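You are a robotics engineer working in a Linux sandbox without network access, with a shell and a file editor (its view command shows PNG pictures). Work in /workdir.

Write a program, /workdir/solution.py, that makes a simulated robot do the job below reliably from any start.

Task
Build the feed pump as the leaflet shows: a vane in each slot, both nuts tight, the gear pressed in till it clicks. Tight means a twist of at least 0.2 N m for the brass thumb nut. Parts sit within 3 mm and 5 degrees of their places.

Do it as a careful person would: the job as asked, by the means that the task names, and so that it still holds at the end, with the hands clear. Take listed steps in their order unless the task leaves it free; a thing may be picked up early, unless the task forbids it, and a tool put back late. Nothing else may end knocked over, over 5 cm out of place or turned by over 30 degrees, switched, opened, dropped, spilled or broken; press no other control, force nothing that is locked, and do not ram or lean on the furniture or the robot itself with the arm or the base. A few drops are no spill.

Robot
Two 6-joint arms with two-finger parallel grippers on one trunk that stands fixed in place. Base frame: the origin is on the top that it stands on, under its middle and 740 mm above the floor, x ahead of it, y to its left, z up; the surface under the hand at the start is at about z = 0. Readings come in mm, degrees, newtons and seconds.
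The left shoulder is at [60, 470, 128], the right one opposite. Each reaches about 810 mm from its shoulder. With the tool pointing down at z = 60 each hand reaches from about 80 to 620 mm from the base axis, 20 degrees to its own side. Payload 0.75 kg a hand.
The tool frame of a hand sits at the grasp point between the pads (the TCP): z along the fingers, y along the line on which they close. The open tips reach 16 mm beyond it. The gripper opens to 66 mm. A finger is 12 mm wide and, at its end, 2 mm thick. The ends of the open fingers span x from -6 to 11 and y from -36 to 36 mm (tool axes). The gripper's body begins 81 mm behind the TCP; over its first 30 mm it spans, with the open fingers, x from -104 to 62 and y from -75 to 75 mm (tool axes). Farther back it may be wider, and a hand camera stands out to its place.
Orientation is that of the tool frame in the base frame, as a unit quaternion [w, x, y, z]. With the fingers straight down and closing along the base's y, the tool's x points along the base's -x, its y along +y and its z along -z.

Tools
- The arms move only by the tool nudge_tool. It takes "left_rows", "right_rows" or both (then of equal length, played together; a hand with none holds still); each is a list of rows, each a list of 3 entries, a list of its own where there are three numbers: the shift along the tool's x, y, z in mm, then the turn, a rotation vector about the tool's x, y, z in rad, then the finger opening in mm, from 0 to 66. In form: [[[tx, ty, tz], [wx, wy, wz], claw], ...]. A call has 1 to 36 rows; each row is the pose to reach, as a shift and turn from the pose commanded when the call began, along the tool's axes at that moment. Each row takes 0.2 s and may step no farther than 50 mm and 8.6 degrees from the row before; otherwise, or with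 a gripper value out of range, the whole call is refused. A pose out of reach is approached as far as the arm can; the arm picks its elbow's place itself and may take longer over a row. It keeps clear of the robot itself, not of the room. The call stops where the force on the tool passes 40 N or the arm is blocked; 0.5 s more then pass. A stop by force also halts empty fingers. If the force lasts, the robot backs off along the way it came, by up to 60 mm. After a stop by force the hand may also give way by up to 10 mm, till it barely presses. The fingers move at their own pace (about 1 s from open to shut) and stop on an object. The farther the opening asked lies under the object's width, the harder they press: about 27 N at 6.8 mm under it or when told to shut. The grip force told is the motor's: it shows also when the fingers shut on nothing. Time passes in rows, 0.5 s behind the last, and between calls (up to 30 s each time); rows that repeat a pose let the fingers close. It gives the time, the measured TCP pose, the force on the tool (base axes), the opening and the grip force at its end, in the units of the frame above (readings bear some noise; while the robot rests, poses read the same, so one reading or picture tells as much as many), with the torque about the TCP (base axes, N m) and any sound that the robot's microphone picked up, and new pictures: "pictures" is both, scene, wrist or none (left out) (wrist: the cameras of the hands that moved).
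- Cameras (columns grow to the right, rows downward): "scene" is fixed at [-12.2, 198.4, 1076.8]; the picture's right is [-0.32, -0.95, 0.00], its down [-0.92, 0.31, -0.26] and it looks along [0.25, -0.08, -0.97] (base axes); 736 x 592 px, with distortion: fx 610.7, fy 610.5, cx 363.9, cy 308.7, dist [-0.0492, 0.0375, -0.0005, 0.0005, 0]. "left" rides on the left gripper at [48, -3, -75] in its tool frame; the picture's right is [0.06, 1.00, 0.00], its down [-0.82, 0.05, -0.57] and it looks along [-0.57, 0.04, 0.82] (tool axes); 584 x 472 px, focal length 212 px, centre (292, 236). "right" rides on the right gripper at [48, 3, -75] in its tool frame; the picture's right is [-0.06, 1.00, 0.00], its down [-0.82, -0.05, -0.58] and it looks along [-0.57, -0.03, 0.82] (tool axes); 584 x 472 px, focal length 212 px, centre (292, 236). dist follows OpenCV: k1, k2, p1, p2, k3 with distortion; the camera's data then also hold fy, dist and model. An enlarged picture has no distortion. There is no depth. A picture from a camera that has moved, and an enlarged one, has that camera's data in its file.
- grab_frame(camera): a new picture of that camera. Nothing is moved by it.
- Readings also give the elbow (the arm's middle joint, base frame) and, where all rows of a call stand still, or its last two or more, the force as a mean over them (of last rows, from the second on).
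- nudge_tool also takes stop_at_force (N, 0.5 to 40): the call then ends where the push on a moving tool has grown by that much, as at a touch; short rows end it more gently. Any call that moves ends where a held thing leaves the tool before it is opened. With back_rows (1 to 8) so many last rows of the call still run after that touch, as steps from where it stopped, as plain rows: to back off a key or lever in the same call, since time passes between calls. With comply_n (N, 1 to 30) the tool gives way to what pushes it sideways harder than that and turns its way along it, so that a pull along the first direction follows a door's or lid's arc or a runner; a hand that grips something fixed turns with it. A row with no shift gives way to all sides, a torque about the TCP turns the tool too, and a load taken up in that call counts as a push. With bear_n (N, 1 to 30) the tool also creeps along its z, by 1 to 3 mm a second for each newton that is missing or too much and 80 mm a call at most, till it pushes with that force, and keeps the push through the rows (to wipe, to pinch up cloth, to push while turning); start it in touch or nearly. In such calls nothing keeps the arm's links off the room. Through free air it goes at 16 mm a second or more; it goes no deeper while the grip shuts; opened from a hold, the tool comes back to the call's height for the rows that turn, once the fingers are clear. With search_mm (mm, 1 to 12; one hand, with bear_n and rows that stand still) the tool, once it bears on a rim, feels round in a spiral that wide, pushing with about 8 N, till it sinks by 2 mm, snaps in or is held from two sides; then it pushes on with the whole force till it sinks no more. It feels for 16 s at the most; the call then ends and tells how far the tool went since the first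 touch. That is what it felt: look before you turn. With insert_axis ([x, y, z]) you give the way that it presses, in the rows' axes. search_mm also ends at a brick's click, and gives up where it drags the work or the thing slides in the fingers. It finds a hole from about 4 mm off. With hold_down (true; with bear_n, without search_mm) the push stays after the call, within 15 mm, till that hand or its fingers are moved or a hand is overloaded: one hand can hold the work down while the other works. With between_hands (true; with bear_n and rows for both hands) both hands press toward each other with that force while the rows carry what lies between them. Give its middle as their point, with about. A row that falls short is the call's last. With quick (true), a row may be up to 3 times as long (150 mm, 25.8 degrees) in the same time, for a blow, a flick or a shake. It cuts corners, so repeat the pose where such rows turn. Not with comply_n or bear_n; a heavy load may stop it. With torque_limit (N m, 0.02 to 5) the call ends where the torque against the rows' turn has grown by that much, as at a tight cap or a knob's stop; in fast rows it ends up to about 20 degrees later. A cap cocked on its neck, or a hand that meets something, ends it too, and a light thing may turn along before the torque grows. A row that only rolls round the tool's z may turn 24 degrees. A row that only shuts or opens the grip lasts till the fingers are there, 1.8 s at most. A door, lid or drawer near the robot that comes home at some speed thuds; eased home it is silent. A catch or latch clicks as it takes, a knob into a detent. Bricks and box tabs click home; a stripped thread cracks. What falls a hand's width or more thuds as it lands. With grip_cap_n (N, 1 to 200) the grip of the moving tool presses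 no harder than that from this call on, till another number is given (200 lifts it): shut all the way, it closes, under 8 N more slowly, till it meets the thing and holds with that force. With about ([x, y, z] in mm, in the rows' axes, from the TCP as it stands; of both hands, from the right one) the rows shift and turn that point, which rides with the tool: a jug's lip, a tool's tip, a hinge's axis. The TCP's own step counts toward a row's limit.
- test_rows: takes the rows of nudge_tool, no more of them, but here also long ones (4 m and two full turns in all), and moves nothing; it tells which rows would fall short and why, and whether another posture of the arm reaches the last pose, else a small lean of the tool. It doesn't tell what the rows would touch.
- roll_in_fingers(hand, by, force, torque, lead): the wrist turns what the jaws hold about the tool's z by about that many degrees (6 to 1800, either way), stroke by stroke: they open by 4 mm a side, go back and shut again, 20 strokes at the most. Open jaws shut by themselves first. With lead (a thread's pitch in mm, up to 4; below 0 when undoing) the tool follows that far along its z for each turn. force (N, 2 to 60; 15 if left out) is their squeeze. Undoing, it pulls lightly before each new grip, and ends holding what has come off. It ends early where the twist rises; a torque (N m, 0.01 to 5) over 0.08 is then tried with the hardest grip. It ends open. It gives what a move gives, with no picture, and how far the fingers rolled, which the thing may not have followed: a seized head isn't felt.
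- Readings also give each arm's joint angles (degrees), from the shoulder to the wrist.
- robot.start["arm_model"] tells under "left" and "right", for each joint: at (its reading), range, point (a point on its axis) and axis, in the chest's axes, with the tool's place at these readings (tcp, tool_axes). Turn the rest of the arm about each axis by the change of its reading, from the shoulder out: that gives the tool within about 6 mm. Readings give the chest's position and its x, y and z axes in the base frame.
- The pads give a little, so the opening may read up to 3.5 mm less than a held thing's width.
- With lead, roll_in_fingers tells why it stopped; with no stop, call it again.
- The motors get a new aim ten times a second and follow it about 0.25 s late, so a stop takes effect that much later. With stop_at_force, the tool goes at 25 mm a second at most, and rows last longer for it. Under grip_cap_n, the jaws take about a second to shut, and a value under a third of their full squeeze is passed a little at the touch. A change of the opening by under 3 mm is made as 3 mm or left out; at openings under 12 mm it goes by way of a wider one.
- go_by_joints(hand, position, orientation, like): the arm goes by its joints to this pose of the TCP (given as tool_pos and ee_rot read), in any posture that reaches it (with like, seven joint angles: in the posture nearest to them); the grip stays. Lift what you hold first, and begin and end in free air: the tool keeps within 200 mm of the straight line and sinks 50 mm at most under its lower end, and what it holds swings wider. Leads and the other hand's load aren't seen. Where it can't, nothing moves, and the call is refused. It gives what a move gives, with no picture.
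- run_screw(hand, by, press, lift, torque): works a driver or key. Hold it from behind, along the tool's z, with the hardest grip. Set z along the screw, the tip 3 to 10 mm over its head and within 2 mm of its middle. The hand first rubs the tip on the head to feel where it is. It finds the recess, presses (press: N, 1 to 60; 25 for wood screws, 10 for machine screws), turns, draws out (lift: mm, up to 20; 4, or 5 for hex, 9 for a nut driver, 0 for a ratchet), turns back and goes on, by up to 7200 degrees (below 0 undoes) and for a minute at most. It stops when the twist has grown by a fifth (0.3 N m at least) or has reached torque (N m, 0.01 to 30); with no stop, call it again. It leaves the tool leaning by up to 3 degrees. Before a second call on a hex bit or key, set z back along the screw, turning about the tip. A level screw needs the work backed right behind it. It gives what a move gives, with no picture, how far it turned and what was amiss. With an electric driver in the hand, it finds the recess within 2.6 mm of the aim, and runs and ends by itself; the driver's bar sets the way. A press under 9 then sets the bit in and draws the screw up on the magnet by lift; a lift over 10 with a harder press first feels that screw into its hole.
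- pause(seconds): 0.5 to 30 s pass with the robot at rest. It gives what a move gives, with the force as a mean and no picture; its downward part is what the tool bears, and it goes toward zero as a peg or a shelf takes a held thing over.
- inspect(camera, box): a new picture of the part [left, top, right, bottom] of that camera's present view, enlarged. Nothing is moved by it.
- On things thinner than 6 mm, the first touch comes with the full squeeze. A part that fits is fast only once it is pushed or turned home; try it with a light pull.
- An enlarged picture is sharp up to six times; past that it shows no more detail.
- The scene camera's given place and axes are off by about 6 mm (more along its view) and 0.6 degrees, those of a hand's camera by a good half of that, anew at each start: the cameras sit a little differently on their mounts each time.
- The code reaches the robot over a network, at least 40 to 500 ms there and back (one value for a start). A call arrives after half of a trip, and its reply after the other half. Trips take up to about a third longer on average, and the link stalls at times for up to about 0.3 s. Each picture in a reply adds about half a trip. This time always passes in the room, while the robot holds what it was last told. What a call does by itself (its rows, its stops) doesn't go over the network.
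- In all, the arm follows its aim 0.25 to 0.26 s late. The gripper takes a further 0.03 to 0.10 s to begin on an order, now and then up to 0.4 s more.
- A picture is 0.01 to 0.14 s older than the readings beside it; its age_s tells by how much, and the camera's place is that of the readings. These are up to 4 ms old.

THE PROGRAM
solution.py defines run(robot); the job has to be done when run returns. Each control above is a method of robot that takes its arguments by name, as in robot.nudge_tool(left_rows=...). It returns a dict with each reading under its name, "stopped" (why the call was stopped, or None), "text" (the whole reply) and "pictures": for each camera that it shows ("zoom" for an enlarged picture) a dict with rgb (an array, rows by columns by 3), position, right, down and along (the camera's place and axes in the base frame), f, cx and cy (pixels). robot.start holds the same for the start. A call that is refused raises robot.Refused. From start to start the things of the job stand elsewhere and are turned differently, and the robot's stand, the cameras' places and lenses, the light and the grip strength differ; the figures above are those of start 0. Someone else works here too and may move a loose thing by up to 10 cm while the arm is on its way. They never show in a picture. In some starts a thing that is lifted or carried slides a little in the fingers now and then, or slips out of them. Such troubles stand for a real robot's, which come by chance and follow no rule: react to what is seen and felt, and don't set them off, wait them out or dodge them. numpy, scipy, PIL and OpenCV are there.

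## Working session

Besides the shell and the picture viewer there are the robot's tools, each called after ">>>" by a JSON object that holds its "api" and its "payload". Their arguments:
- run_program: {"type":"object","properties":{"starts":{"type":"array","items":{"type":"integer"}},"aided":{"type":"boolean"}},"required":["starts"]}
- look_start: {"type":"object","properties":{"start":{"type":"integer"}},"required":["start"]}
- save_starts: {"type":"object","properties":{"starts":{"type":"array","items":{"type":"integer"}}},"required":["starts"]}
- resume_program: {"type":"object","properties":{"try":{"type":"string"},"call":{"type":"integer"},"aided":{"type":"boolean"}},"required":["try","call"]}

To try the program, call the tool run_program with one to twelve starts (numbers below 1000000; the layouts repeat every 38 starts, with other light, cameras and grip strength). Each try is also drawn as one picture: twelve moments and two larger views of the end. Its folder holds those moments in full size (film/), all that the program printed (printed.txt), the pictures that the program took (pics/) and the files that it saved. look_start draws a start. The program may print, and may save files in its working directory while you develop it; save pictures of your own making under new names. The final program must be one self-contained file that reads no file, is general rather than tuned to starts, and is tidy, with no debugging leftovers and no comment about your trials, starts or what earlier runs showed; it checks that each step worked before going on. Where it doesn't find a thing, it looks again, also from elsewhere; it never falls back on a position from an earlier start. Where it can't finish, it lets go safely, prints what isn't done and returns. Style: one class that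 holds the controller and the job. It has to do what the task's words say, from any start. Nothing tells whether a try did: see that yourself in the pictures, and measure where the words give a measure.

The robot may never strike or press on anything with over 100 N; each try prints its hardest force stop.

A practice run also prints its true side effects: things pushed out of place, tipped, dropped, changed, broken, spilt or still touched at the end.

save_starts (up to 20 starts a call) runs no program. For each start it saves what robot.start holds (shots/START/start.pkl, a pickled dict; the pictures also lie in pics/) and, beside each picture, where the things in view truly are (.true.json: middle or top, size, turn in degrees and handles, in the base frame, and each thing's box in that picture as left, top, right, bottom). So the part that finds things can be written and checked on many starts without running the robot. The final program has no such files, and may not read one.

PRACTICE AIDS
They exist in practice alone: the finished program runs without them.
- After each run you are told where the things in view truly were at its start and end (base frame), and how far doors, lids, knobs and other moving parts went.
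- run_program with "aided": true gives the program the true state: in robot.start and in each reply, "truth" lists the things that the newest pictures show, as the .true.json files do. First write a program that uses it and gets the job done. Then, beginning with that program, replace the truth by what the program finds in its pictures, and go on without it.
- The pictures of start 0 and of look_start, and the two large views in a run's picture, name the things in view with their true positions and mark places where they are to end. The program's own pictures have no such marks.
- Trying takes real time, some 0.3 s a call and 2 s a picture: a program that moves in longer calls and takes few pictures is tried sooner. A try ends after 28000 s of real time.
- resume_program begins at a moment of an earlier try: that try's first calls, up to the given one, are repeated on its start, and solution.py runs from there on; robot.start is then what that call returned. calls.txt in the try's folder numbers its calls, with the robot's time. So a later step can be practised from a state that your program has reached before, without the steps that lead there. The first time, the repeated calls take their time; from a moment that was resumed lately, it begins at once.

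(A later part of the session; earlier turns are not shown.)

```bash
cd /workdir && cat src/d_survey.py src/e_plan.py
```

```text
    # ------------------------------------------------------------ finding the parts

    def missing(self):
        return [thing for thing in self.things if not thing.found]

    def lookouts(self, shift):
        """Poses from which the hands' cameras together see the whole table."""
        return [(arm, self.polar_pose(arm, (around + 12 * shift) * DEG, distance - 45 * abs(shift), 290, lean * DEG))
                for arm in self.arms for distance, lean, directions in LOOKOUTS[arm.hand] for around in directions]

    def lookouts_over(self, place):
        stations = []
        for arm in sorted(self.arms, key=lambda arm: self.bearing(arm, place)[1]):
            around, distance = self.bearing(arm, place)
            reach = np.clip(distance, 200, 430)
            if distance < 650:
                stations.append((arm, self.polar_pose(arm, around, reach, 290, np.arctan2(distance - reach, 300))))
        return stations

    def survey(self):
        """Looks over the whole table, to find the parts and to chart what else is there."""
        for arm in self.arms:
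            self.calibrate_camera(arm)
        for arm, station in self.lookouts(0):
            if self.attempt(self.travel, arm, station):
                self.views.append(self.scan(arm, False))
        self.chart()

    def search(self, thing):
        """Looks for a part where it was last, then all over the table. Failing that, it doubts the lookalikes."""
        near = np.zeros(3) if thing.last_seen is None else thing.last_seen
        for shift in (0, 1, -1):
            stations = sorted(self.lookouts(shift), key=lambda station: np.linalg.norm(station[1][:3, 3] - near))
            for arm, station in self.lookouts_over(near) * (thing.last_seen is not None) + stations:
                if not thing.found and self.solve_loosely(arm, station) is not None:
                    self.travel(arm, station)
                    self.scan(arm, True)
            if thing.found:
                return
            for other in self.standing():
                if other.base is None and any({other.kind, thing.kind} <= set(kinds) for kinds in LOOKALIKES):
                    self.forget(other)
        raise LookupError(f'the {thing.kind} is nowhere to be seen')

    def scan(self, arm, fallen_too):
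        """Enters the missing parts that lie before the hand. The large ones calibrate it and come first."""
        self.fade_local_error(arm)
        view = self.photograph(arm)
        view.arm, view.joints = arm, arm.joints
        read_table(view)
        for thing in self.standing():
            if thing.base is None and thing.form.size > 20 and in_sight(
                    view, carry(self.place_of(thing), thing.form.corners)).mean() > .8:
                self.measure(arm, thing, view)
                view.camera = self.tool(arm) @ arm.mount
        view.occluders, tried = [], []
        for large in (True, False):
            kinds = {thing.kind for thing in self.missing() if (SHAPES[thing.kind].size > 20) == large}
            for find in self.find_parts(arm, view, self.forms_of(sorted(kinds), fallen_too), tried):
                fit = self.identify(arm, find, fallen_too)
                if fit is not None and self.enter(arm, fit):
                    tried.append(find.mask)
            view.camera = self.tool(arm) @ arm.mount
        return view

    @staticmethod
    def forms_of(kinds, fallen_too):
        """The (kind, shape) pairs that parts of these kinds may show."""
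        return [(kind, form) for kind in kinds
                for form in [SHAPES[kind], *FALLEN.get(kind, []) * (fallen_too or kind == 'vane')]]

    def unknown_spread(self, arm):
        """How far a part that is seen for the first time may be from a level pose on the table."""
        jacobian, slopes = self.true_chain(arm, arm.joints)[1], np.zeros((6, len(self.state)))
        slopes[:, arm.slot] = np.c_[jacobian, jacobian * (arm.joints - EASY_POSTURE), np.eye(6)[:, :3], np.eye(6)]
        tilt = np.sqrt(np.diag(slopes[3:5] @ self.spread @ slopes[3:5].T).max()) + 1 * DEG
        return np.diag(np.r_[np.full(3, 2 + 150 * tilt), tilt, tilt, 8 * DEG] ** 2)

    def find_parts(self, arm, view, forms, known):
        """Fits of these shapes to what is new in the view, the most telling first."""
        taken = np.zeros_like(view.bare)
        for mask in known + [silhouette(view, thing.form, self.place_of(thing), 3) for thing in self.standing()]:
            taken |= mask
        clutter = (~view.bare & ~taken & (view.free > 0)).astype(np.uint8)
        clutter = cv2.morphologyEx(clutter, cv2.MORPH_OPEN, np.ones((3, 3), np.uint8)) > 0
        spread, fits, finds = self.unknown_spread(arm), [], []
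        for kind, form in forms if clutter[::4, ::4].any() else ():
            starts = proposals(view, kind, form, REST_TOP * (kind == 'plate'), clutter)
            fits += filter(None, (recognise(view, kind, form, start, spread) for start in starts))
        for fit in sorted(fits, key=telling, reverse=True):
            fit.mask, fit.local = silhouette(view, fit.form, fit.pose), inverse(view.camera) @ fit.pose
            if taken[fit.mask].mean() < .5:
                finds.append(fit)
                taken |= fit.mask
        return finds

    def identify(self, arm, find, fallen_too):
        """Tells from an enlarged picture which part a find is and how it lies; None if it is no part."""
        seen, spread = self.tool(arm) @ arm.mount @ find.local, self.unknown_spread(arm)
        view, fits = self.photograph(arm, surroundings(find.form, seen, 10)), []
        middle = project(view, carry(seen @ inverse(find.form.rest), (0, 0, find.form.top)))[0]
        for kind, form in self.forms_of(next(kinds for kinds in LOOKALIKES if find.kind in kinds), fallen_too):
            if form.size > 50:
                start = seen @ upright(z=find.form.top - form.top)
                starts = [start, turned_round(start)][:1 + (kind in ('plate', 'cover'))]
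                tries = [best_fit(view, form, [T], spread, (5, 2.5, 1.2, .8)) for T in starts]
            else:
                cell, centre = .2 + form.size / 45, cast(view, middle, form.top)[0] * (1, 1, 0)
                count = 3 if kind == 'vane' else 1
                matches = match_shape(view, form, centre, (13, 13), all_yaws(form, cell), cell, count)
                tries = [best_fit(view, form, [T], spread, (1.5, .7)) for _, T in matches]
            for fit in tries:
                fit.kind, fit.form = kind, form
                fit.score *= min(1, red_overlap(view, form, fit.pose) / .8) if kind == 'vane' else 1
            fits += tries
        best = max(fits, key=lambda fit: fit.score * fit.seen ** .25 + .045 * (fit.kind == 'liner'))
        return best if best.score > .52 and best.seen > .6 else None

    def enter(self, arm, fit):
        """Takes a fit for a known part that is seen again, or else for a missing one."""
        foot = fit.pose @ inverse(fit.form.rest)
        for thing in self.standing():
            apart = np.linalg.norm(self.place_of(thing)[:2, 3] - fit.pose[:2, 3])
            if thing.form is fit.form and thing.base is None and apart < 45:
                turn = self.state[thing.slot[3]] - heading(foot)
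                turn -= wrapped(turn, fit.form.period) if fit.form.period else 0
                spin = pose(foot[:3, 3]) @ upright(yaw=turn) @ pose(-foot[:3, 3])
                if self.absorb(arm, thing, Record(pose=spin @ fit.pose, spread=fit.spread)):
                    return True
            if gap_to(thing.form, self.place_of(thing), carry(fit.pose, fit.form.corners.mean(0))) < 3:
                return False
        lost = [thing for thing in self.missing() if thing.kind == fit.kind]
        if not lost:
            return False
        thing = lost[0]
        on_rest = thing.kind == 'plate' and thing.last_seen is None
        height, doubt = (REST_TOP / 2, 5) if thing.kind == 'plate' and not on_rest else (REST_TOP * on_rest, .2)
        thing.form = fit.form
        self.put(thing, upright(*foot[:2, 3], height, heading(foot)) @ fit.form.rest, 80, 20 * DEG, doubt)
        thing.found = self.absorb(arm, thing, fit)
        return thing.found

    # ------------------------------------------------------------ room to move in

    def chart(self):
        """Maps where the survey saw neither bare table nor a part; what is wide and far off is the leaflet."""
        clutter = np.ones(MAP.shape[:2], bool)
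        for view in self.views:
            view.camera, empty = self.true_chain(view.arm, view.joints)[0] @ view.arm.mount, view.bare.copy()
            for thing in self.standing():
                if thing is not self.block:
                    empty |= silhouette(view, thing.form, self.place_of(thing), 7) & (view.free > 0)
            clutter &= lay_flat(view, empty.astype(np.uint8), MAP) == 0
        core = (distance_map(~clutter) > 65) & (MAP[..., 0] > 400)
        labels = cv2.connectedComponents(core.astype(np.uint8))[1]
        tall = clutter & (distance_map(np.isin(labels, labels[:, -1]) & core) < 80)
        for plate in [thing for thing in self.standing() if thing.kind == 'plate']:
            clutter |= (np.abs(carry(inverse(self.place_of(plate)), MAP)[..., :2]) < (40, 24)).all(-1)
        self.room = Record(clutter=distance_map(clutter), tall=distance_map(tall))
        self.views = []

    def gaps(self, points, but=None):
        """How far points are from the things that are certain to be there, and from the clutter."""
        x, y, z = np.moveaxis(points, -1, 0)
        solid = [np.maximum(np.hypot(x - px, y - py) - radius, z - top) for px, py, radius, top in POSTS]
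        for thing in self.standing():
            T = self.place_of(thing)
            if thing is not but and np.hypot(x - T[0, 3], y - T[1, 3]).min() < thing.form.size + 70:
                solid.append(gap_to(thing.form, T, points))
        if self.room is None:
            return np.min(solid, axis=0), np.full(x.shape, np.inf)
        cells = (points[..., :2] - MAP[0, 0, :2]).reshape(1, -1, 2) / MAP_CELL
        back = np.reshape(z, (1, -1, 1)) * (LEAFLET_SLOPE / MAP_CELL, 0)
        solid.append(np.maximum(sample(self.room.tall, cells - back).reshape(x.shape), z - LEAFLET_TOP))
        return np.min(solid, axis=0), np.maximum(sample(self.room.clutter, cells).reshape(x.shape), z - CLUTTER_TOP)

    def crowding(self, T, outline, but=None):
        """By how much a hand with this outline and pose falls short of the room that it should have."""
        points, room = carry(T, outline[:, :3]), outline[:, 3]
        solid, clutter = self.gaps(points, but)
        low = np.where(room > 10, 4, -1) - points[:, 2]
        lacks = [(room - solid, 1), (-solid, 8), (room - clutter, .5), (-4 - clutter, 3), (low, 3)]
        return sum(weight * max(0, lack.max()) for lack, weight in lacks)

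    def outline(self, arm):
        """The outline of a hand with what it holds."""
        points = hand_points(self.width(arm))
        if arm.held is None:
            return points
        return np.vstack([points, np.insert(carry(arm.grip, arm.held.form.corners), 3, 5, axis=1)])

    def crowding_along(self, arm, stations):
        outline = self.outline(arm) + (0, 0, 0, 5)
        between = [a + (b - a) * share for a, b in zip(stations, stations[1:]) for share in np.arange(.05, 1, .1)]
        return max(self.crowding(self.true_chain(arm, joints)[0], outline) for joints in between)

    # ------------------------------------------------------------ planning a move

    def pose_cost(self, arm, T, opening, thing, rise, care=.3):
        """What speaks against a pose of the hand from which it must also be able to rise.

        A stretched arm trembles, which counts as much as the move needs `care`; so do failures in a like pose.
        """
        key = (arm.hand, round(opening), rise, care, *T[:3, 3].round(), *T[:3, :3].round(2).ravel())
        if key not in self.costs:
            (around, distance), (mast_around, mast_distance) = self.bearing(arm, T[:3, 3]), self.bearing(arm, (0, 0))
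            joints = self.solve(arm, T) if distance < 720 else None
            if joints is None or self.solve(arm, raised(T, rise), joints) is None:
                self.costs[key] = np.inf
            else:
                lean, stretch = np.arccos(np.clip(-T[2, 2], -1, 1)) / DEG, max(0, 60 - joints[2] / DEG)
                past_mast = min(distance - mast_distance, 130 - mast_distance * abs(around - mast_around))
                failures = sum((np.abs(difference(T, failed)) < LIKE_POSE).all() for failed in arm.failures)
                self.costs[key] = (self.crowding(T, hand_points(opening), thing) + lean / 12 + joints[5] ** 2 / 5
                                   + care * stretch + max(0, past_mast) + 5 * failures ** 2)
        return self.costs[key]

    @staticmethod
    def grasp_poses(kind, T, for_seat):
        """Poses of the hand on a part that lies at pose T, each with its heading and lean."""
        handling, tilt = HANDLING[kind], np.arccos(np.clip(T[2, 2], -1, 1))
        if tilt < 15 * DEG:
            point, tips = carry(T, (0, 0, handling.tips)), pose((handling.shift, 0, 0) - TIP)
            headings = heading(T) + (QUARTERS if kind == 'vane' and not for_seat else handling.grips)
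            leans = (0, -10, 10, -20, 20, -35, 35)[:5 if for_seat else None]
        else:
            point, tips = carry(T, (0, 0, MIDDLES[kind])), pose((0, 0, 4) - TIP)
            headings = ALL_ROUND if tilt > 165 * DEG else np.arctan2(T[1, 2], T[0, 2]) + BOTH_WAYS
            leans = (-41, -38, -28, -14, 0, 14, 28, 38, 46, 49)
        floor = -.5 if carry(T, SHAPES[kind].corners)[:, 2].max() < 7 else 1.5
        for yaw in headings:
            for lean in np.array(leans) * DEG:
                tool = tool_down(point, yaw, lean) @ tips
                yield raised(tool, max(0, floor - carry(tool, TIP_CORNERS)[:, 2].min())), yaw, lean

    def picks(self, thing, T, for_seat=False):
        """The ways to pick up a part that lies at pose T, the best first; fewer will do to seat it."""
        picks = []
        for tool, yaw, lean in self.grasp_poses(thing.kind, T, for_seat):
            grip = inverse(tool) @ T
            width = np.ptp(carry(grip, SHAPES[thing.kind].corners)[:, 1])
            slant = np.arctan2(T[:2, 2] @ (np.cos(yaw), np.sin(yaw)), T[2, 2])
            for arm in self.arms:
                cost, opening = min((self.pose_cost(arm, tool, opening, thing, 25) + extra, opening) for opening, extra
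                                    in ((min(width + 16, OPEN), 0), (min(width + 8, OPEN), 1.5)))
                if cost < np.inf:
                    picks.append(Record(cost=cost, arm=arm, grip=grip, width=width, opening=opening, lean=lean,
                                        slant=wrapped(slant, np.pi if thing.kind == 'vane' else 2 * np.pi)))
        return sorted(picks, key=lambda pick: pick.cost)

    @staticmethod
    def release_height(kind, grip):
        """How far above its seat a part is let go, so that the fingertips stay off what is there."""
        handling, tips = HANDLING[kind], carry(inverse(grip), TIP_CORNERS)[:, 2].min()
        return max(handling.landing, handling.floor + .8 - handling.seat - tips)

    def seat_cost(self, thing, pick, seat):
        handling, low = HANDLING[thing.kind], self.release_height(thing.kind, pick.grip)
        T = raised(seat, low) @ inverse(pick.grip)
        return self.pose_cost(pick.arm, T, pick.width + handling.release, thing, round(handling.entry + 12 - low), 1.3)

    def nut_grasp(self, nut, yaw):
        """The hand round a nut on its stud, low enough to follow it all the way down."""
        point = carry(self.place_of(self.block), (*self.state[nut.slot[:2]], HANDLING['nut'].seat + 6))
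        return tool_down(point, yaw) @ pose((0, 0, -TIP[2]))

    def turning_cost(self, arm, nut, yaw):
        return max(self.pose_cost(arm, self.nut_grasp(nut, yaw - turn), 36, nut, 25, .5)
                   for turn in np.linspace(0, STROKE, 13))

    def direct_plan(self, thing, T, seats):
        """The best way to take an upright part from pose T straight to one of its seats, or None."""
        plans = [Record(cost=pick.cost + self.seat_cost(thing, pick, self.place_of(anchor) @ seat), pick=pick,
                        anchor=anchor, seat=seat, spot=None)
                 for pick in self.picks(thing, T, True) for anchor, seat in seats]
        return min((plan for plan in plans if plan.cost < np.inf), key=lambda plan: plan.cost, default=None)

    def free_spots(self, thing, arm, wanted):
        """Places within the arm's reach to set a part down, with up to `wanted` mm of room round them."""
        grid, block = MAP[::4, ::4].reshape(-1, 3), self.place_of(self.block)[:3, 3]
        room = np.min([self.gaps(grid + (0, 0, z), thing) for z in (4, 33)], axis=(0, 1))
        reach = {other.hand: np.linalg.norm(grid[:, :2] - other.points[0, :2], axis=1) for other in self.arms}
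        nearest = min(self.bearing(other, block)[1] for other in self.arms)
        builder = np.min([reach[other.hand] for other in self.arms
                          if self.bearing(other, block)[1] <= max(nearest, 500)], axis=0)
        apart = np.linalg.norm(grid - block, axis=1)
        merit = np.minimum(room, wanted) - .03 * apart - .3 * np.maximum(130 - apart, 0)
        merit -= .4 * sum(np.maximum(np.abs(distance - 380) - 130, 0) for distance in (reach[arm.hand], builder))
        usable = (room > SHAPES[thing.kind].size + 8) & (grid[:, 0] > 20) & (self.block.found | (apart > 230))
        spots = []
        while usable.any() and len(spots) < 8:
            spots.append(grid[np.where(usable, merit, -np.inf).argmax()])
            usable &= np.linalg.norm(grid - spots[-1], axis=1) > 35
        return spots

    def set_downs(self, thing, pick, turn, spot):
        """Costs and poses for setting a part down at a spot after tilting the hand by `turn`, the best first."""
        options = []
        for yaw in ALL_ROUND:
            T = tool_down((0, 0, 0), yaw, pick.lean + turn) @ pick.grip
            points = carry(T, SHAPES[thing.kind].corners)
            T = pose(spot - np.r_[points.mean(0)[:2], points[:, 2].min()]) @ T
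            options.append((self.pose_cost(pick.arm, T @ inverse(pick.grip), pick.width + 10, thing, 25), T))
        return sorted((option for option in options if option[0] < np.inf), key=lambda option: option[0])

    @staticmethod
    def rightings(pick):
        """The tilts of the hand that stand the part up or, if it is upside down, lay it on its side."""
        turns = [-pick.slant] if abs(pick.slant) < 100 * DEG else [np.pi / 2, -np.pi / 2]
        return [turn for turn in turns if -44.5 * DEG < pick.lean + turn < 52.5 * DEG]

    def cost_from(self, thing, T, seats):
        """What it will cost to go on with a part that lies at pose T."""
        if abs(T[2, 2]) > .96 and (T[2, 2] > 0 or thing.kind == 'vane'):
            plan = self.direct_plan(thing, upright(*T[:2, 3], 0, heading(T)), seats)
            return 25 if plan is None else plan.cost
        return 25 + min([pick.cost for pick in self.picks(thing, T) if self.rightings(pick)] + [50])

    def detour_plan(self, thing, seats):
        """The best way to move a part to where, and how, it can be taken further, or None."""
        T, plans = self.place_of(thing), []
        picks, tipped = self.picks(thing, T), thing.form is not SHAPES[thing.kind]
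        for arm in self.arms:
            own = [pick for pick in picks if pick.arm is arm]
            moves = [(pick, turn) for pick in own for turn in self.rightings(pick)][:4] if tipped else []
            moves += [(pick, 0) for pick in own[:4 if thing.form.size < 50 else 10]]
            for spot in self.free_spots(thing, arm, 110 if tipped else thing.form.size + 45) if moves else ():
                options = [(pick.cost + cost + 15 * (tipped and not turn), pick, place) for pick, turn in moves
                           for cost, place in self.set_downs(thing, pick, turn, spot)[:3]]
                options.sort(key=lambda option: option[0])
                for cost, pick, place in options[:3 if thing.form.period else 1]:
                    if cost + 3 < min([plan.cost for plan in plans] + [np.inf]) - 4:
                        plans.append(Record(cost=cost + self.cost_from(thing, place, seats), pick=pick, spot=place))
        return min(plans, key=lambda plan: plan.cost, default=None)

    def plan(self, things, seats):
        """The best next move for any of these like parts: to a seat if possible, else to a better place."""
        self.costs = {}
        plans = [(self.direct_plan(thing, self.place_of(thing), seats), thing)
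                 for thing in things if thing.form is SHAPES[thing.kind]]
        options = [(plan.cost, plan, thing) for plan, thing in plans if plan]
        if min([option[0] for option in options] + [np.inf]) > 13:
            plans = [(self.detour_plan(thing, seats), thing) for thing in things]
            options += [(plan.cost + 6 + 8 * thing.moves, plan, thing) for plan, thing in plans if plan]
        if not options:
            for thing in things:
                self.forget(thing)
            raise Trouble(f'there is no way to take the {things[0].kind}')
        return min(options, key=lambda option: option[0])[1:]
```

```bash
cd /workdir && cat src/f_job.py; cat dev/exp_full.py; cat dev/dbg.py; cat dev/summ.py
```

```text
    # ------------------------------------------------------------ handling

    def confirm(self, arm, thing):
        """Sights a thing, or gives it up for lost."""
        if not self.sight(arm, thing):
            self.unsettle(thing, 4, 8 * DEG)
            if not self.sight(arm, thing):
                self.forget(thing)
                raise Trouble(f'the {thing.kind} is not where it was')

    def look_at_block(self, arm, height, roll):
        """Takes the empty hand over the block; false if there is no room for that."""
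        place = self.place_of(self.block)[:3, 3]
        around, distance = self.bearing(arm, place)
        for back in (0, 40, 80):
            T = self.polar_pose(arm, around, distance - back, height) @ upright(yaw=roll)
            if self.solve_loosely(arm, T) is not None and self.crowding(T, hand_points(OPEN)) < 1:
                self.travel(arm, T)
                return True
        return False

    def study_block(self, arm):
        """Views from several sides calibrate the arm where it is to build."""
        if self.look_at_block(arm, 185, 0):
            self.confirm(arm, self.block)
        for roll in (-110, 0, 110):
            if self.look_at_block(arm, 128, roll * DEG):
                self.sight(arm, self.block)
        arm.knows_block = True

    def pick(self, thing, pick):
        arm = pick.arm

        def grasp(height=0):
            return raised(self.place_of(thing) @ inverse(pick.grip), height)

        top = carry(self.place_of(thing), thing.form.corners)[:, 2].max()
        clear = top + 9 - carry(grasp(), TIP_CORNERS)[:, 2].min()
        self.unsettle(thing, 1.5, 3 * DEG)
        arm.opening = OPEN
        self.travel(arm, grasp(clear + 50))
        self.confirm(arm, thing)
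        arm.opening = pick.opening
        self.glide(arm, grasp(clear), 12)
        self.confirm(arm, thing)
        self.settle(arm, grasp(clear), within=(1, 3, 1.5 * DEG))
        if self.lag(arm, grasp(clear)) < 5 and self.lower(arm, grasp(), 7, 2.5):
            self.settle(arm, grasp(), within=(.8, 1, 1.2 * DEG), tries=4, free=False)
        if np.linalg.norm(self.miss(arm, grasp(), TIP)[0][:3]) < 3.5:
            self.set_fingers(arm, 0)
        if abs(self.width(arm) - pick.width + .8) > 2.2:
            arm.failures.append(grasp())
            self.forget(thing)
            self.set_fingers(arm, pick.opening)
            raise Trouble(f'the fingers did not get hold of the {thing.kind}')
        # The jaws square the part up; only its place along their faces stays as it was.
        offset = difference(pick.grip, inverse(self.tool(arm)) @ self.place_of(thing)) * (1, 0, 1, 0, 1, 0)
        arm.held, arm.held_width = thing, self.width(arm)
        arm.grip = arm.grasped = displaced(pick.grip, offset)
        self.glide(arm, raised(self.tool(arm), 20), 8)

    def let_go(self, arm, margin):
        self.play(arm, [self.aim_for(arm, arm.joints)] * 2)
        arm.held = None
        self.set_fingers(arm, self.width(arm) + margin)

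    def withdraw(self, arm):
        """Takes the hand straight up, and opens it there if it is empty."""
        stations = self.above(arm, arm.joints)
        if stations:
            self.drive(arm, stations, 15)
        if arm.held is None and arm.opening < OPEN:
            self.set_fingers(arm, OPEN)

    def set_down(self, arm, place):
        """Lowers the held part onto the table at this pose; it will be looked for again there."""
        thing = arm.held

        def goal(height):
            points = carry(place, thing.form.corners)
            tips = carry(place @ inverse(arm.grip), TIP_CORNERS)
            return raised(place, height + max(-points[:, 2].min(), -2 - tips[:, 2].min())) @ inverse(arm.grip)

        self.travel(arm, goal(35))
        self.sight_held(arm)
        self.lower(arm, goal(10), 10, 2)
        self.settle(arm, goal(10), arm.grip[:3, 3], (3, 3, 1 * DEG), 2, False)
        self.lower(arm, goal(-8), 4, 0)
        self.let_go(arm, 12)
        thing.moves += 1
        self.forget(thing, place[:3, 3])
        self.withdraw(arm)

    def set_aside(self, arm):
        """Frees a hand that cannot go on with its part."""
        self.costs, T, thing = {}, self.tool(arm), arm.held
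        pick = Record(arm=arm, grip=arm.grip, lean=np.arctan2(-T[2, 0], -T[2, 2]), width=arm.held_width)
        if (T @ arm.grip)[2, 2] > .8:
            pick.lean = np.arctan2(-arm.grip[0, 2], -arm.grip[2, 2])
        options = [(cost + rank, place) for rank, spot in enumerate(self.free_spots(thing, arm, thing.form.size + 45))
                   for cost, place in self.set_downs(thing, pick, 0, spot)[:1]]
        if not options:
            raise LookupError(f'there is no place to put the {thing.kind} down')
        self.set_down(arm, min(options, key=lambda option: option[0])[1])

    def dip(self, arm, entry):
        """Lines the held part up over the pose at which it enters, and lowers it a little way in.

        The shoulder alone does that where its arc is steep enough; the other joints then stay put.
        """
        foot, joints = arm.grip[:3, 3], self.solve(arm, entry, arm.joints)
        if joints is None:
            raise Trouble('the seat is out of reach')
        T, jacobian = self.true_chain(arm, joints)
        rate = (lever(T[:3, :3] @ foot) @ jacobian)[:3, 1]
        swing, slope, hover = np.eye(6)[1] / rate[2], rate[:2] / rate[2], raised(entry, 4)
        if np.hypot(*slope) > .25:
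            swing, slope = None, (0, 0)
        else:
            hover = self.true_chain(arm, joints + 4 * swing)[0]
        self.settle(arm, hover, foot, (.4, 2, .7 * DEG), free=False, slope=slope)
        return self.lower(arm, raised(entry, -6), 7, 1.8, swing)

    def insert(self, arm, anchor, seat):
        """Lowers the held part into its seat, given on the anchor. Where it meets something it tries afresh."""
        thing, handling = arm.held, HANDLING[arm.held.kind]

        def goal(height, shift=0):
            return self.place_of(anchor) @ raised(seat, height) @ inverse(arm.grip) @ pose((shift, 0, 0))

        views = [goal(handling.entry + 40) @ pose((0, y, 0)) for y in ((-90, 90) if thing.form.size > 50 else (0,))]
        self.travel(arm, min(views, key=lambda T: self.crowding(T, self.outline(arm)) + 1000 * (
            self.solve_loosely(arm, T) is None) + self.bearing(arm, T[:3, 3])[1] / 100))
        self.confirm(arm, self.block)
        for shift in (0, 0, .9, -.9, 0, 1.8, -1.8):
            self.glide(arm, goal(handling.entry + 13), 15)
            self.sight_held(arm)
            self.sight(arm, anchor)
            self.glide(arm, goal(handling.entry + 5, shift), 6, free=False)
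            self.sight(arm, anchor)
            low = self.release_height(thing.kind, arm.grip)
            if self.dip(arm, goal(handling.entry, shift)) and self.lower(arm, goal(low), 14, 2.5):
                self.let_go(arm, handling.release)
                return
            self.glide(arm, raised(self.tool(arm), 8), 5, free=False)
            self.unsettle(anchor, .5, 1 * DEG)
        arm.failures.append(goal(low))
        raise Trouble(f'the {thing.kind} does not go in')

    def is_seated(self, arm, thing):
        if thing.kind != 'vane':
            return self.sight(arm, thing)
        T = self.place_of(thing)
        view = self.photograph(arm, surroundings(thing.form, T, 25))
        top = level_grid((0, 0), (4, 1), thing.form.top, 1).reshape(-1, 3)
        inside, beside = (np.median(sample(colours(view)[..., 1], project(view, carry(T, points)[None])[0]))
                          for points in (top, np.vstack([top + (0, 8, 0), top - (0, 8, 0)])))
        return inside > beside + .2

    def check_seated(self, arm, thing):
        """Looks whether a part is in its seat, if need be from other sides."""
        self.withdraw(arm)
        for roll in (None, 0, 80 * DEG, -80 * DEG):
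            if roll is None or self.look_at_block(arm, 135, roll):
                self.sight(arm, self.block)
                if self.is_seated(arm, thing):
                    return
        self.forget(thing)
        raise Trouble(f'the {thing.kind} is not in its seat')

    # ------------------------------------------------------------ the job

    def fitted(self, kind):
        return [thing for thing in self.things if thing.kind == kind and thing.base is not None]

    def seats(self, kind):
        """The empty places for a part, each as the thing to aim by and the pose on that."""
        handling, anchor = HANDLING[kind], self.block
        places = [upright(x, 0, handling.seat) for x in
                  {'rotor': [BORE_X], 'gear': [BORE_X], 'nut': [-STUD_X, STUD_X]}.get(kind, [0])]
        if kind == 'vane':
            anchor, = self.fitted('rotor')
            places = [upright(yaw=yaw) @ upright(SLOT_RADIUS, 0, 20) for yaw in QUARTERS]
        taken = [(inverse(self.place_of(anchor)) @ self.place_of(thing))[:2, 3] for thing in self.fitted(kind)]
        return [(anchor, place @ upright(yaw=yaw)) for place in places for yaw in handling.headings
                if all(np.linalg.norm(place[:2, 3] - other) > 10 for other in taken)]

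    def ready(self):
        """Empties and lifts both hands, and makes sure of the block."""
        for arm in self.arms:
            self.withdraw(arm)
            if arm.held is not None:
                self.set_aside(arm)
        if not self.block.found:
            self.search(self.block)

    def fit_part(self, kind):
        """Makes the next move with a part of this kind: into its seat, or to where it can be taken better."""
        alike = next(kinds for kinds in LOOKALIKES if kind in kinds)
        for thing in self.missing():
            if not thing.found and (thing.kind in alike or thing.last_seen is not None):
                self.search(thing)
        loose = [thing for thing in self.standing() if thing.kind == kind and thing.base is None]
        plan, thing = self.plan(loose, self.seats(kind))
        arm, self.snapped = plan.pick.arm, False
        if plan.spot is None and not arm.knows_block:
            self.study_block(arm)
        self.pick(thing, plan.pick)
        if plan.spot is not None:
            self.set_down(arm, plan.spot)
            return
        self.insert(arm, plan.anchor, plan.seat)
        thing.base = self.block
        seat = inverse(self.place_of(self.block)) @ self.place_of(plan.anchor) @ plan.seat
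        self.put(thing, raised(seat, HANDLING[kind].landing), .5, (3 if kind == 'rotor' else .7) * DEG)
        self.check_seated(arm, thing)
        thing.fast = kind not in ('nut', 'gear')

    def best_approach(self, cost):
        """The arm and the heading of its tool with the least cost."""
        self.costs = {}
        arm, yaw = min(((arm, yaw) for arm in self.arms for yaw in ALL_ROUND), key=lambda way: cost(*way))
        if not arm.knows_block:
            self.study_block(arm)
        return arm, yaw

    def wring(self, arm):
        """Turns on in small steps with the hardest grip, and comes back; gives the greatest twist."""
        twists = [self.twist(arm, 0, 0)]
        while len(twists) < 10 and twists[-1] < .32:
            twists.append(self.twist(arm, 0, 4 * DEG))
        self.twist(arm, 36, -4 * DEG * (len(twists) - 1))
        return max(twists)

    def run_down(self, arm, grasp):
        """Turns a nut stroke by stroke, with a grip that slips once it is home, then wrings it; true if tight."""
        best = 0
        for stroke in range(17):
            self.settle(arm, grasp, (0, 0, TIP[2]), (.8, 1.5, 1.5 * DEG), 4, False)
            resists = self.twist(arm, 22.5, STROKE) > .09
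            if self.width(arm) < 23.7:
                raise Trouble('the fingers lost the nut')
            self.twist(arm, 36, -STROKE)
            if resists or stroke > 12:
                self.settle(arm, grasp, (0, 0, TIP[2]), (.8, 1.5, 1.5 * DEG), 4, False)
                best = max(best, self.wring(arm))
                if best > .27:
                    break
        return best > .23

    def tighten(self, nut):
        arm, yaw = self.best_approach(lambda arm, yaw: self.turning_cost(arm, nut, yaw))
        self.travel(arm, raised(self.nut_grasp(nut, yaw), 38))
        self.confirm(arm, self.block)
        self.sight(arm, nut)
        grasp, arm.opening, tight = self.nut_grasp(nut, yaw), 38, False
        self.glide(arm, raised(grasp, 22), 8)
        self.settle(arm, raised(grasp, 22), within=(1, 3, 1 * DEG))
        try:
            tight = self.lower(arm, grasp, 7, 2.5) and self.run_down(arm, grasp)
        finally:
            height, doubt = (0, .2) if tight else (HANDLING['nut'].landing / 2, 3)
            self.put(nut, upright(*self.state[nut.slot[:2]], HANDLING['nut'].seat + height), .5, DEG, doubt)
            self.unsettle(self.block, 1, 1 * DEG)
            self.set_fingers(arm, 38)
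            arm.failures += [grasp] * (not tight)
        self.check_seated(arm, nut)
        nut.fast = tight

    def press_in(self, gear):
        """Pushes the gear down with the shut fingers, harder and harder till it clicks."""
        def goal(yaw, height=0):
            return tool_down(carry(self.place_of(gear), (0, 0, gear.form.top + height)), yaw) @ pose(-TIP)

        if not self.snapped:
            arm, yaw = self.best_approach(lambda arm, yaw: self.pose_cost(arm, goal(yaw), 0, gear, 30, 1.3))
            self.travel(arm, goal(yaw, 25))
            self.confirm(arm, self.block)
            self.set_fingers(arm, 0)
            self.glide(arm, goal(yaw, 6), 8)
            self.settle(arm, goal(yaw, 6), within=(1, 2, 1.5 * DEG))
            self.lower(arm, goal(yaw, -6), 6, 0)
            for force in range(10, 35, 4):
                if self.snapped or not self.drive(arm, [arm.joints - force * self.give(arm)[0]], 5, free=False):
                    break
            self.check_seated(arm, gear)
        gear.fast = self.snapped

    def steps_left(self):
        """What remains of the leaflet, in its order: the name of each step, what does it, and to what."""
        steps = []
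        for kind in HANDLING:
            fitted, fasten = self.fitted(kind), {'nut': self.tighten, 'gear': self.press_in}.get(kind)
            steps += [(f'fasten the {kind}', fasten, thing) for thing in fitted if fasten and not thing.fast]
            steps += [(f'fit a {kind}', self.fit_part, kind)] * (KIT.count(kind) - len(fitted))
        return steps

    def attempt(self, step, *details):
        """Does a step; false if something went wrong that another attempt may mend."""
        try:
            step(*details)
        except (Trouble, self.robot.Refused) as trouble:
            print(f'Setback: {trouble}')
            for arm in self.arms:
                arm.in_step = False
            return False
        return True

    def work(self):
        tries = Counter()
        while steps := self.steps_left():
            name, step, part = steps[0]
            tries[name, len(steps)] += 1
            if tries[name, len(steps)] > ATTEMPTS:
                raise LookupError('it went wrong too often')
            if self.attempt(self.ready):
                self.attempt(step, part)

    def finish(self):
        """Leaves the hands empty and clear of the work."""
        for arm in self.arms:
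            self.withdraw(arm)
            if arm.held is not None:
                self.set_aside(arm)
        for arm in self.arms:
            self.park(arm)

    def build(self):
        self.note(self.reply)
        try:
            self.survey()
            self.work()
            print('The pump is built.')
        except LookupError as failure:
            print(f'Giving up, as {failure}. Not done: ' + ', '.join(step[0] for step in self.steps_left()))
        any(self.attempt(self.finish) for _ in range(4))


def run(robot):
    PumpBuilder(robot).build()
import sys; sys.path.insert(0,'/workdir/dev')
from dbg import *
def run(robot):
    b=Debug(robot)
    try: b.build()
    except Exception: log(traceback.format_exc()); raise
    b.say('END')
import sys,os,pickle,time,numpy as np,cv2,traceback
sys.path.insert(0,'/workdir')
import pump
from pump import *
np.set_printoptions(suppress=True,linewidth=220,precision=2)
KIND={'feed pump block':'block','bronze wear plate':'plate','pump liner':'liner','pump cover':'cover','pump rotor':'rotor','pump vane':'vane','brass thumb nut':'nut','drive gear':'gear'}
LOG=[None]; NFIT=[0]; FITS=[]; T0=time.time()
def log(*a):
    if LOG[0] is None: LOG[0]=open('log.txt','w')
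    print(*a,file=LOG[0]); LOG[0].flush()
def d6(v): return np.r_[v[:3],v[3:]/DEG]
def fname(kind,form): return kind+('' if form is SHAPES[kind] else '~%d'%[f is form for f in FALLEN[kind]].index(True))
def allforms(): return [f for k in SHAPES for f in [SHAPES[k]]+FALLEN.get(k,[])]
_fit=pump.best_fit
def fit_hook(view,form,starts,spread,*a,**k):
    f=_fit(view,form,starts,spread,*a,**k); FITS.append((view,form,starts,f)); return f
pump.best_fit=fit_hook
def draw(view,fits,tag):
    im=view.rgb.copy(); c=cv2.morphologyEx(view.free,cv2.MORPH_GRADIENT,np.ones((2,2),np.uint8))>0; im[c]=(0,128,255)
    for f in fits:
        if f.seen:
            for p,g in zip(f.pixels,f.found>.4): cv2.circle(im,(int(p[0]*16),int(p[1]*16)),16,(0,255,0) if g else (255,0,255),-1,cv2.LINE_AA,4)
    NFIT[0]+=1; cv2.imwrite(f'f{NFIT[0]:03d}_{tag}.jpg',im[...,::-1],[1,85]); return f'#{NFIT[0]}'
def flush_fits(tag):
    if not FITS: return ''
    view,form,start,f=max(FITS,key=lambda x:x[3].score*x[3].seen**.5); sc='/'.join(f'{x[3].score:.2f}' for x in FITS); FITS.clear()
    return f'{draw(view,[f],tag)} score {sc} seen {f.seen:.2f}'
class Link:
    def __init__(s,robot): s._r=robot; s.n=0; s.start=robot.start; s.Refused=robot.Refused; s.truth=robot.start.get('truth')
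    def __getattr__(s,k):
        f=getattr(s._r,k)
        def g(**kw):
            s.n+=1; r=f(**kw)
            if r.get('truth'): s.truth=r['truth']
            if r.get('stopped'): log('   STOP',s.n,k,r['stopped'])
            for l in r.get('text','').split('\n'):
                if 'heard' in l: log('   HEARD',s.n,k,l)
            return r
        return g
class Debug(PumpBuilder):
    def __init__(s,robot):
        super().__init__(Link(robot))
    def say(s,*a): log(f'[{s.robot.n} t{s.reply["t"]:.0f} r{time.time()-T0:.0f}]',*a)
    def calibrate_camera(s,arm):
        ok=super().calibrate_camera(arm); s.say('mount',arm.hand,ok,d6(difference(CAMERA_MOUNTS[arm.hand],arm.mount))); return ok
    def absorb(s,arm,thing,fit):
        s.inn=d6(difference(s.place_of(thing),fit.pose)); return super().absorb(arm,thing,fit)
    def twist(s,arm,opening,angle):
        r=super().twist(arm,opening,angle)
        if angle>=0: s.say('   twist',opening,round(angle/DEG),r,'w',s.width(arm),'g',s.reply[arm.hand+'_grasp_force'])
        return r
    def dip(s,arm,entry):
        r=super().dip(arm,entry); T=s.tool(arm); d=carry(T,arm.grip[:3,3])-carry(entry,arm.grip[:3,3]); u=np.array([T[0,0],T[1,0]]); u/=np.linalg.norm(u)
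        s.say('DIP',arm.held.kind,bool(r),np.array([d[:2]@u,d[0]*u[1]-d[1]*u[0],d[2]]),'r',round(s.bearing(arm,T[:3,3])[1]),arm.hand[0],'out',round(float(np.cos(s.bearing(arm,T[:3,3])[0]-heading(T))),2)); return r
    def measure(s,arm,thing,*a,**k):
        FITS.clear(); s.inn=None; ok=super().measure(arm,thing,*a,**k); x=s.state[thing.slot]
        s.say('sight',arm.hand[0],fname(thing.kind,thing.form),bool(ok),flush_fits(thing.kind),'inn',s.inn,'at',np.r_[x[:3],x[3]/DEG].round(1)); return ok
    def sight_held(s,arm,*a,**k):
        FITS.clear(); g=arm.grip; ok=super().sight_held(arm,*a,**k)
        s.say('held',arm.held.kind,ok,flush_fits('held'),'change',d6(difference(g,arm.grip)),'w',s.width(arm)); return ok
    def settle(s,arm,target,point=TIP,*a,**k):
        n=s.robot.n; e0=d6(s.miss(arm,target,point)[0]); ok=super().settle(arm,target,point,*a,**k)
        s.say('settle',ok,s.robot.n-n,e0[:3],'->',d6(s.miss(arm,target,point)[0])); return ok
    def find_parts(s,arm,view,forms,known):
        r=super().find_parts(arm,view,forms,known); FITS.clear()
        if forms: s.say('finds',arm.hand[0],draw(view,r,'scan'),[f'{fname(f.kind,f.form)} {f.score:.2f} a{f.around:.2f}' for f in r])
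        return r
    def identify(s,arm,find,*a):
        FITS.clear(); r=super().identify(arm,find,*a); fs=[x[3] for x in FITS]; b=max(fs,key=lambda f:f.score*f.seen**.25)
        s.say('  ident',find.kind,'->',r and fname(r.kind,r.form),draw(FITS[0][0],[b],'id'),[f'{fname(f.kind,f.form)} {f.score:.2f}' for f in fs],f'seen {b.seen:.2f}',b.pose[:3,3].round()); FITS.clear(); return r
    def enter(s,arm,fit):
        n=len(s.missing()); s.inn=None; r=super().enter(arm,fit); s.say('  enter',fit.kind,r,'new' if len(s.missing())<n else 'old',s.inn); return r
    def chart(s):
        super().chart(); im=np.full(MAP.shape,255,np.uint8); im[s.room.clutter<0]=150; im[s.room.tall<0]=(200,80,80)
        for t in s.standing(): im[gap_to(t.form,s.place_of(t),MAP+(0,0,s.place_of(t)[2,3]+t.form.top-2))<1]=(0,0,200)
        cv2.imwrite('map.png',np.rot90(im[::-1],1)[:, :][::1])
    def plan(s,things,seats):
        t0=time.time(); p,t=super().plan(things,seats); k=p.pick
        s.say('PLAN',fname(t.kind,t.form),k.arm.hand,f'cost {p.cost:.1f} pick {k.cost:.1f} lean {k.lean/DEG:.0f} open {k.opening:.0f}','from',s.place_of(t)[:3,3].round(),'direct' if p.spot is None else ('spot',p.spot[:3,3].round(),p.spot[2,2].round(2)),f'{time.time()-t0:.1f}s'); return p,t
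    def play(s,arm,aims,**k):
        rec=dict(n=s.robot.n,hand=arm.hand,q0=arm.joints.copy(),aim0=arm.aim.copy(),aims=np.array(aims),held=arm.held and arm.held.kind,goal=getattr(s,'goal',None),free=getattr(s,'free',None),drift=arm.drift.copy(),t0=s.reply['t']); s.goal=None
        try: return super().play(arm,aims,**k)
        finally:
            rec.update(q1=arm.joints.copy(),f=s.reply[arm.hand+'_ft_force'],tq=s.reply[arm.hand+'_wrist_torque'],stop=s.reply['stopped'],t1=s.reply['t'],pos=s.reply[arm.hand+'_tool_pos'])
            with open('plays.pkl','ab') as f: pickle.dump(rec,f)
    def drive(s,arm,stations,*a,**k):
        s.goal=np.array(stations[-1]); s.free=k.get('free',True); return super().drive(arm,stations,*a,**k)
    def lower(s,arm,target,force,within,swing=None):
        n=s.robot.n; g=s.lag(arm,target); r=super().lower(arm,target,force,within,swing)
        s.say('   lower',bool(r),s.robot.n-n,f'{g:.1f} ->',d6(s.miss(arm,target,TIP)[0])[:3].round(1),s.reply[arm.hand+'_ft_force'],'swing' if swing is not None else ''); return r
    def set_fingers(s,arm,opening,**k):
        r=super().set_fingers(arm,opening,**k)
        if opening==0: s.say('closed',s.width(arm))
        return r
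    def is_seated(s,arm,thing):
        r=super().is_seated(arm,thing); s.say('seated',thing.kind,r); return r
    def attempt(s,step,*d):
        if step.__name__=='ready': s.count=getattr(s,'count',0)+1; s.checkpoint(f'{s.count:02d}')
        elif step.__name__!='travel': s.say('STEP',step.__name__,*[x for x in d if isinstance(x,str)])
        def wrapped_step(*d):
            try: return step(*d)
            except Exception as e: s.say('TROUBLE',repr(e)); raise
        return super().attempt(wrapped_step,*d)
    def survey(s):
        super().survey(); n=layout_of(s); s.say('RESULT layout',n,s.compare(n))
    def checkpoint(s,name):
        d={k:v for k,v in s.__dict__.items() if k!='robot'}; d['reply']={k:v for k,v in s.reply.items() if k!='pictures'}
        idx=[[f is t.form for f in allforms()].index(True) for t in s.things]
        pickle.dump((s.robot.n,NFIT[0],idx,d),open(f'cp_{name}.pkl','wb')); s.say('CHECKPOINT',name)
    def restore(s,path):
        s.robot.n,NFIT[0],idx,d=pickle.load(open(path,'rb')); s.__dict__.update(d)
        for t,i in zip(s.things,idx): t.form=allforms()[i]
        for a in s.arms: a.__dict__.setdefault('failures',[])
    @classmethod
    def resumed(c,robot,path):
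        s=c.__new__(c); s.robot=Link(robot); s.restore(path); return s
    def get(s,kind,i=0): return [t for t in s.things if t.kind==kind][i]
    def snap(s,arm,tag,points=None):
        v=s.photograph(arm,points); cv2.imwrite(f's_{tag}.jpg',v.rgb[...,::-1],[1,90])
    def true_things(s,*kinds):
        s.robot.grab_frame(camera='scene')
        for t in s.robot.truth or []:
            if KIND.get(t['name']) in kinds: s.say('   TRUE',KIND[t['name']],t['centre'],t['yaw'],'tilt',t['tilt'],t['foot_top_z'])
    def compare(s,layout):
        import json,glob
        truth={}
        for f in glob.glob(f'/workdir/shots/{layout}/pics/*.true.json'):
            for t in json.load(open(f))['things']:
                if t['name'] in KIND: truth[t['name'],tuple(t['centre'])]=t
        out=[]; errs=[]
        for t in truth.values():
            c=[(np.linalg.norm(s.state[x.slot[:2]]-t['centre'][:2]),i) for i,x in enumerate(s.things) if x.kind==KIND[t['name']] and x.found]
            d,i=min(c) if c else (999,0)
            if d>25: out.append(f"MISS {KIND[t['name']]} {t['centre']} {d:.0f}"); continue
            x=s.things[i]; errs.append(d); dy=wrapped(s.state[x.slot[3]]-t['yaw']*DEG,x.form.period) if x.form.period else 0
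            if (abs(dy)>8*DEG and t['tilt']<10) or (x.form is not SHAPES[x.kind])!=(t['tilt']>10): out.append(f"POSE {x.kind} {t['centre']} {dy/DEG:.0f} tilt {t['tilt']}")
        return f'err {np.mean(errs):.1f} {np.max(errs):.1f} '+'; '.join(out)
def layout_of(b):
    import json,glob
    best=[]
    for n in range(38):
        tr=[t for f in glob.glob(f'/workdir/shots/{n}/pics/*.true.json') for t in json.load(open(f))['things'] if t['name'] in KIND]
        best.append((sum(min([np.linalg.norm(b.state[x.slot[:2]]-t['centre'][:2]) for t in tr if KIND[t['name']]==x.kind]+[80]) for x in b.standing()),n))
    return min(best)[1]
import sys,glob,re,os
for d in sorted(sum((glob.glob(f'/workdir/runs/{a}*') for a in sys.argv[1:]),[])):
    p=open(d+'/printed.txt').read().strip().split('\n') if os.path.exists(d+'/printed.txt') else []
    if not os.path.exists(d+'/log.txt'): print(os.path.basename(d),p); continue
    L=open(d+'/log.txt').read().split('\n')
    res=next((l.split('RESULT')[1] for l in L if 'RESULT' in l),'')
    dips=''.join((l.split('DIP ')[1][0] if 'True' in l else l.split('DIP ')[1][0].upper()) for l in L if 'DIP' in l)
    tw=[];
    for l in L:
        if 'STEP tighten' in l: tw.append([0,0,0])
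        m=re.search(r'twist (\S+) (\d+) (\S+) w \S+ g (\S+)',l)
        if m and tw:
            if m[1]=='0': tw[-1][1]=max(tw[-1][1],float(m[3])); tw[-1][2]=float(m[4])
            else: tw[-1][0]+=1
    print(os.path.basename(d),res.strip(),'|',dips,tw,'relays',sum('spot' in l for l in L if 'PLAN' in l),'nosight',sum(' False #' in l for l in L),L[-2][:28],p[-1:][0][:90] if p else '')
    for l in L:
        if re.search('TROUBLE|STOP|thud|crack|Error',l): print('     ',re.sub(r'\s+',' ',l)[:150])
```

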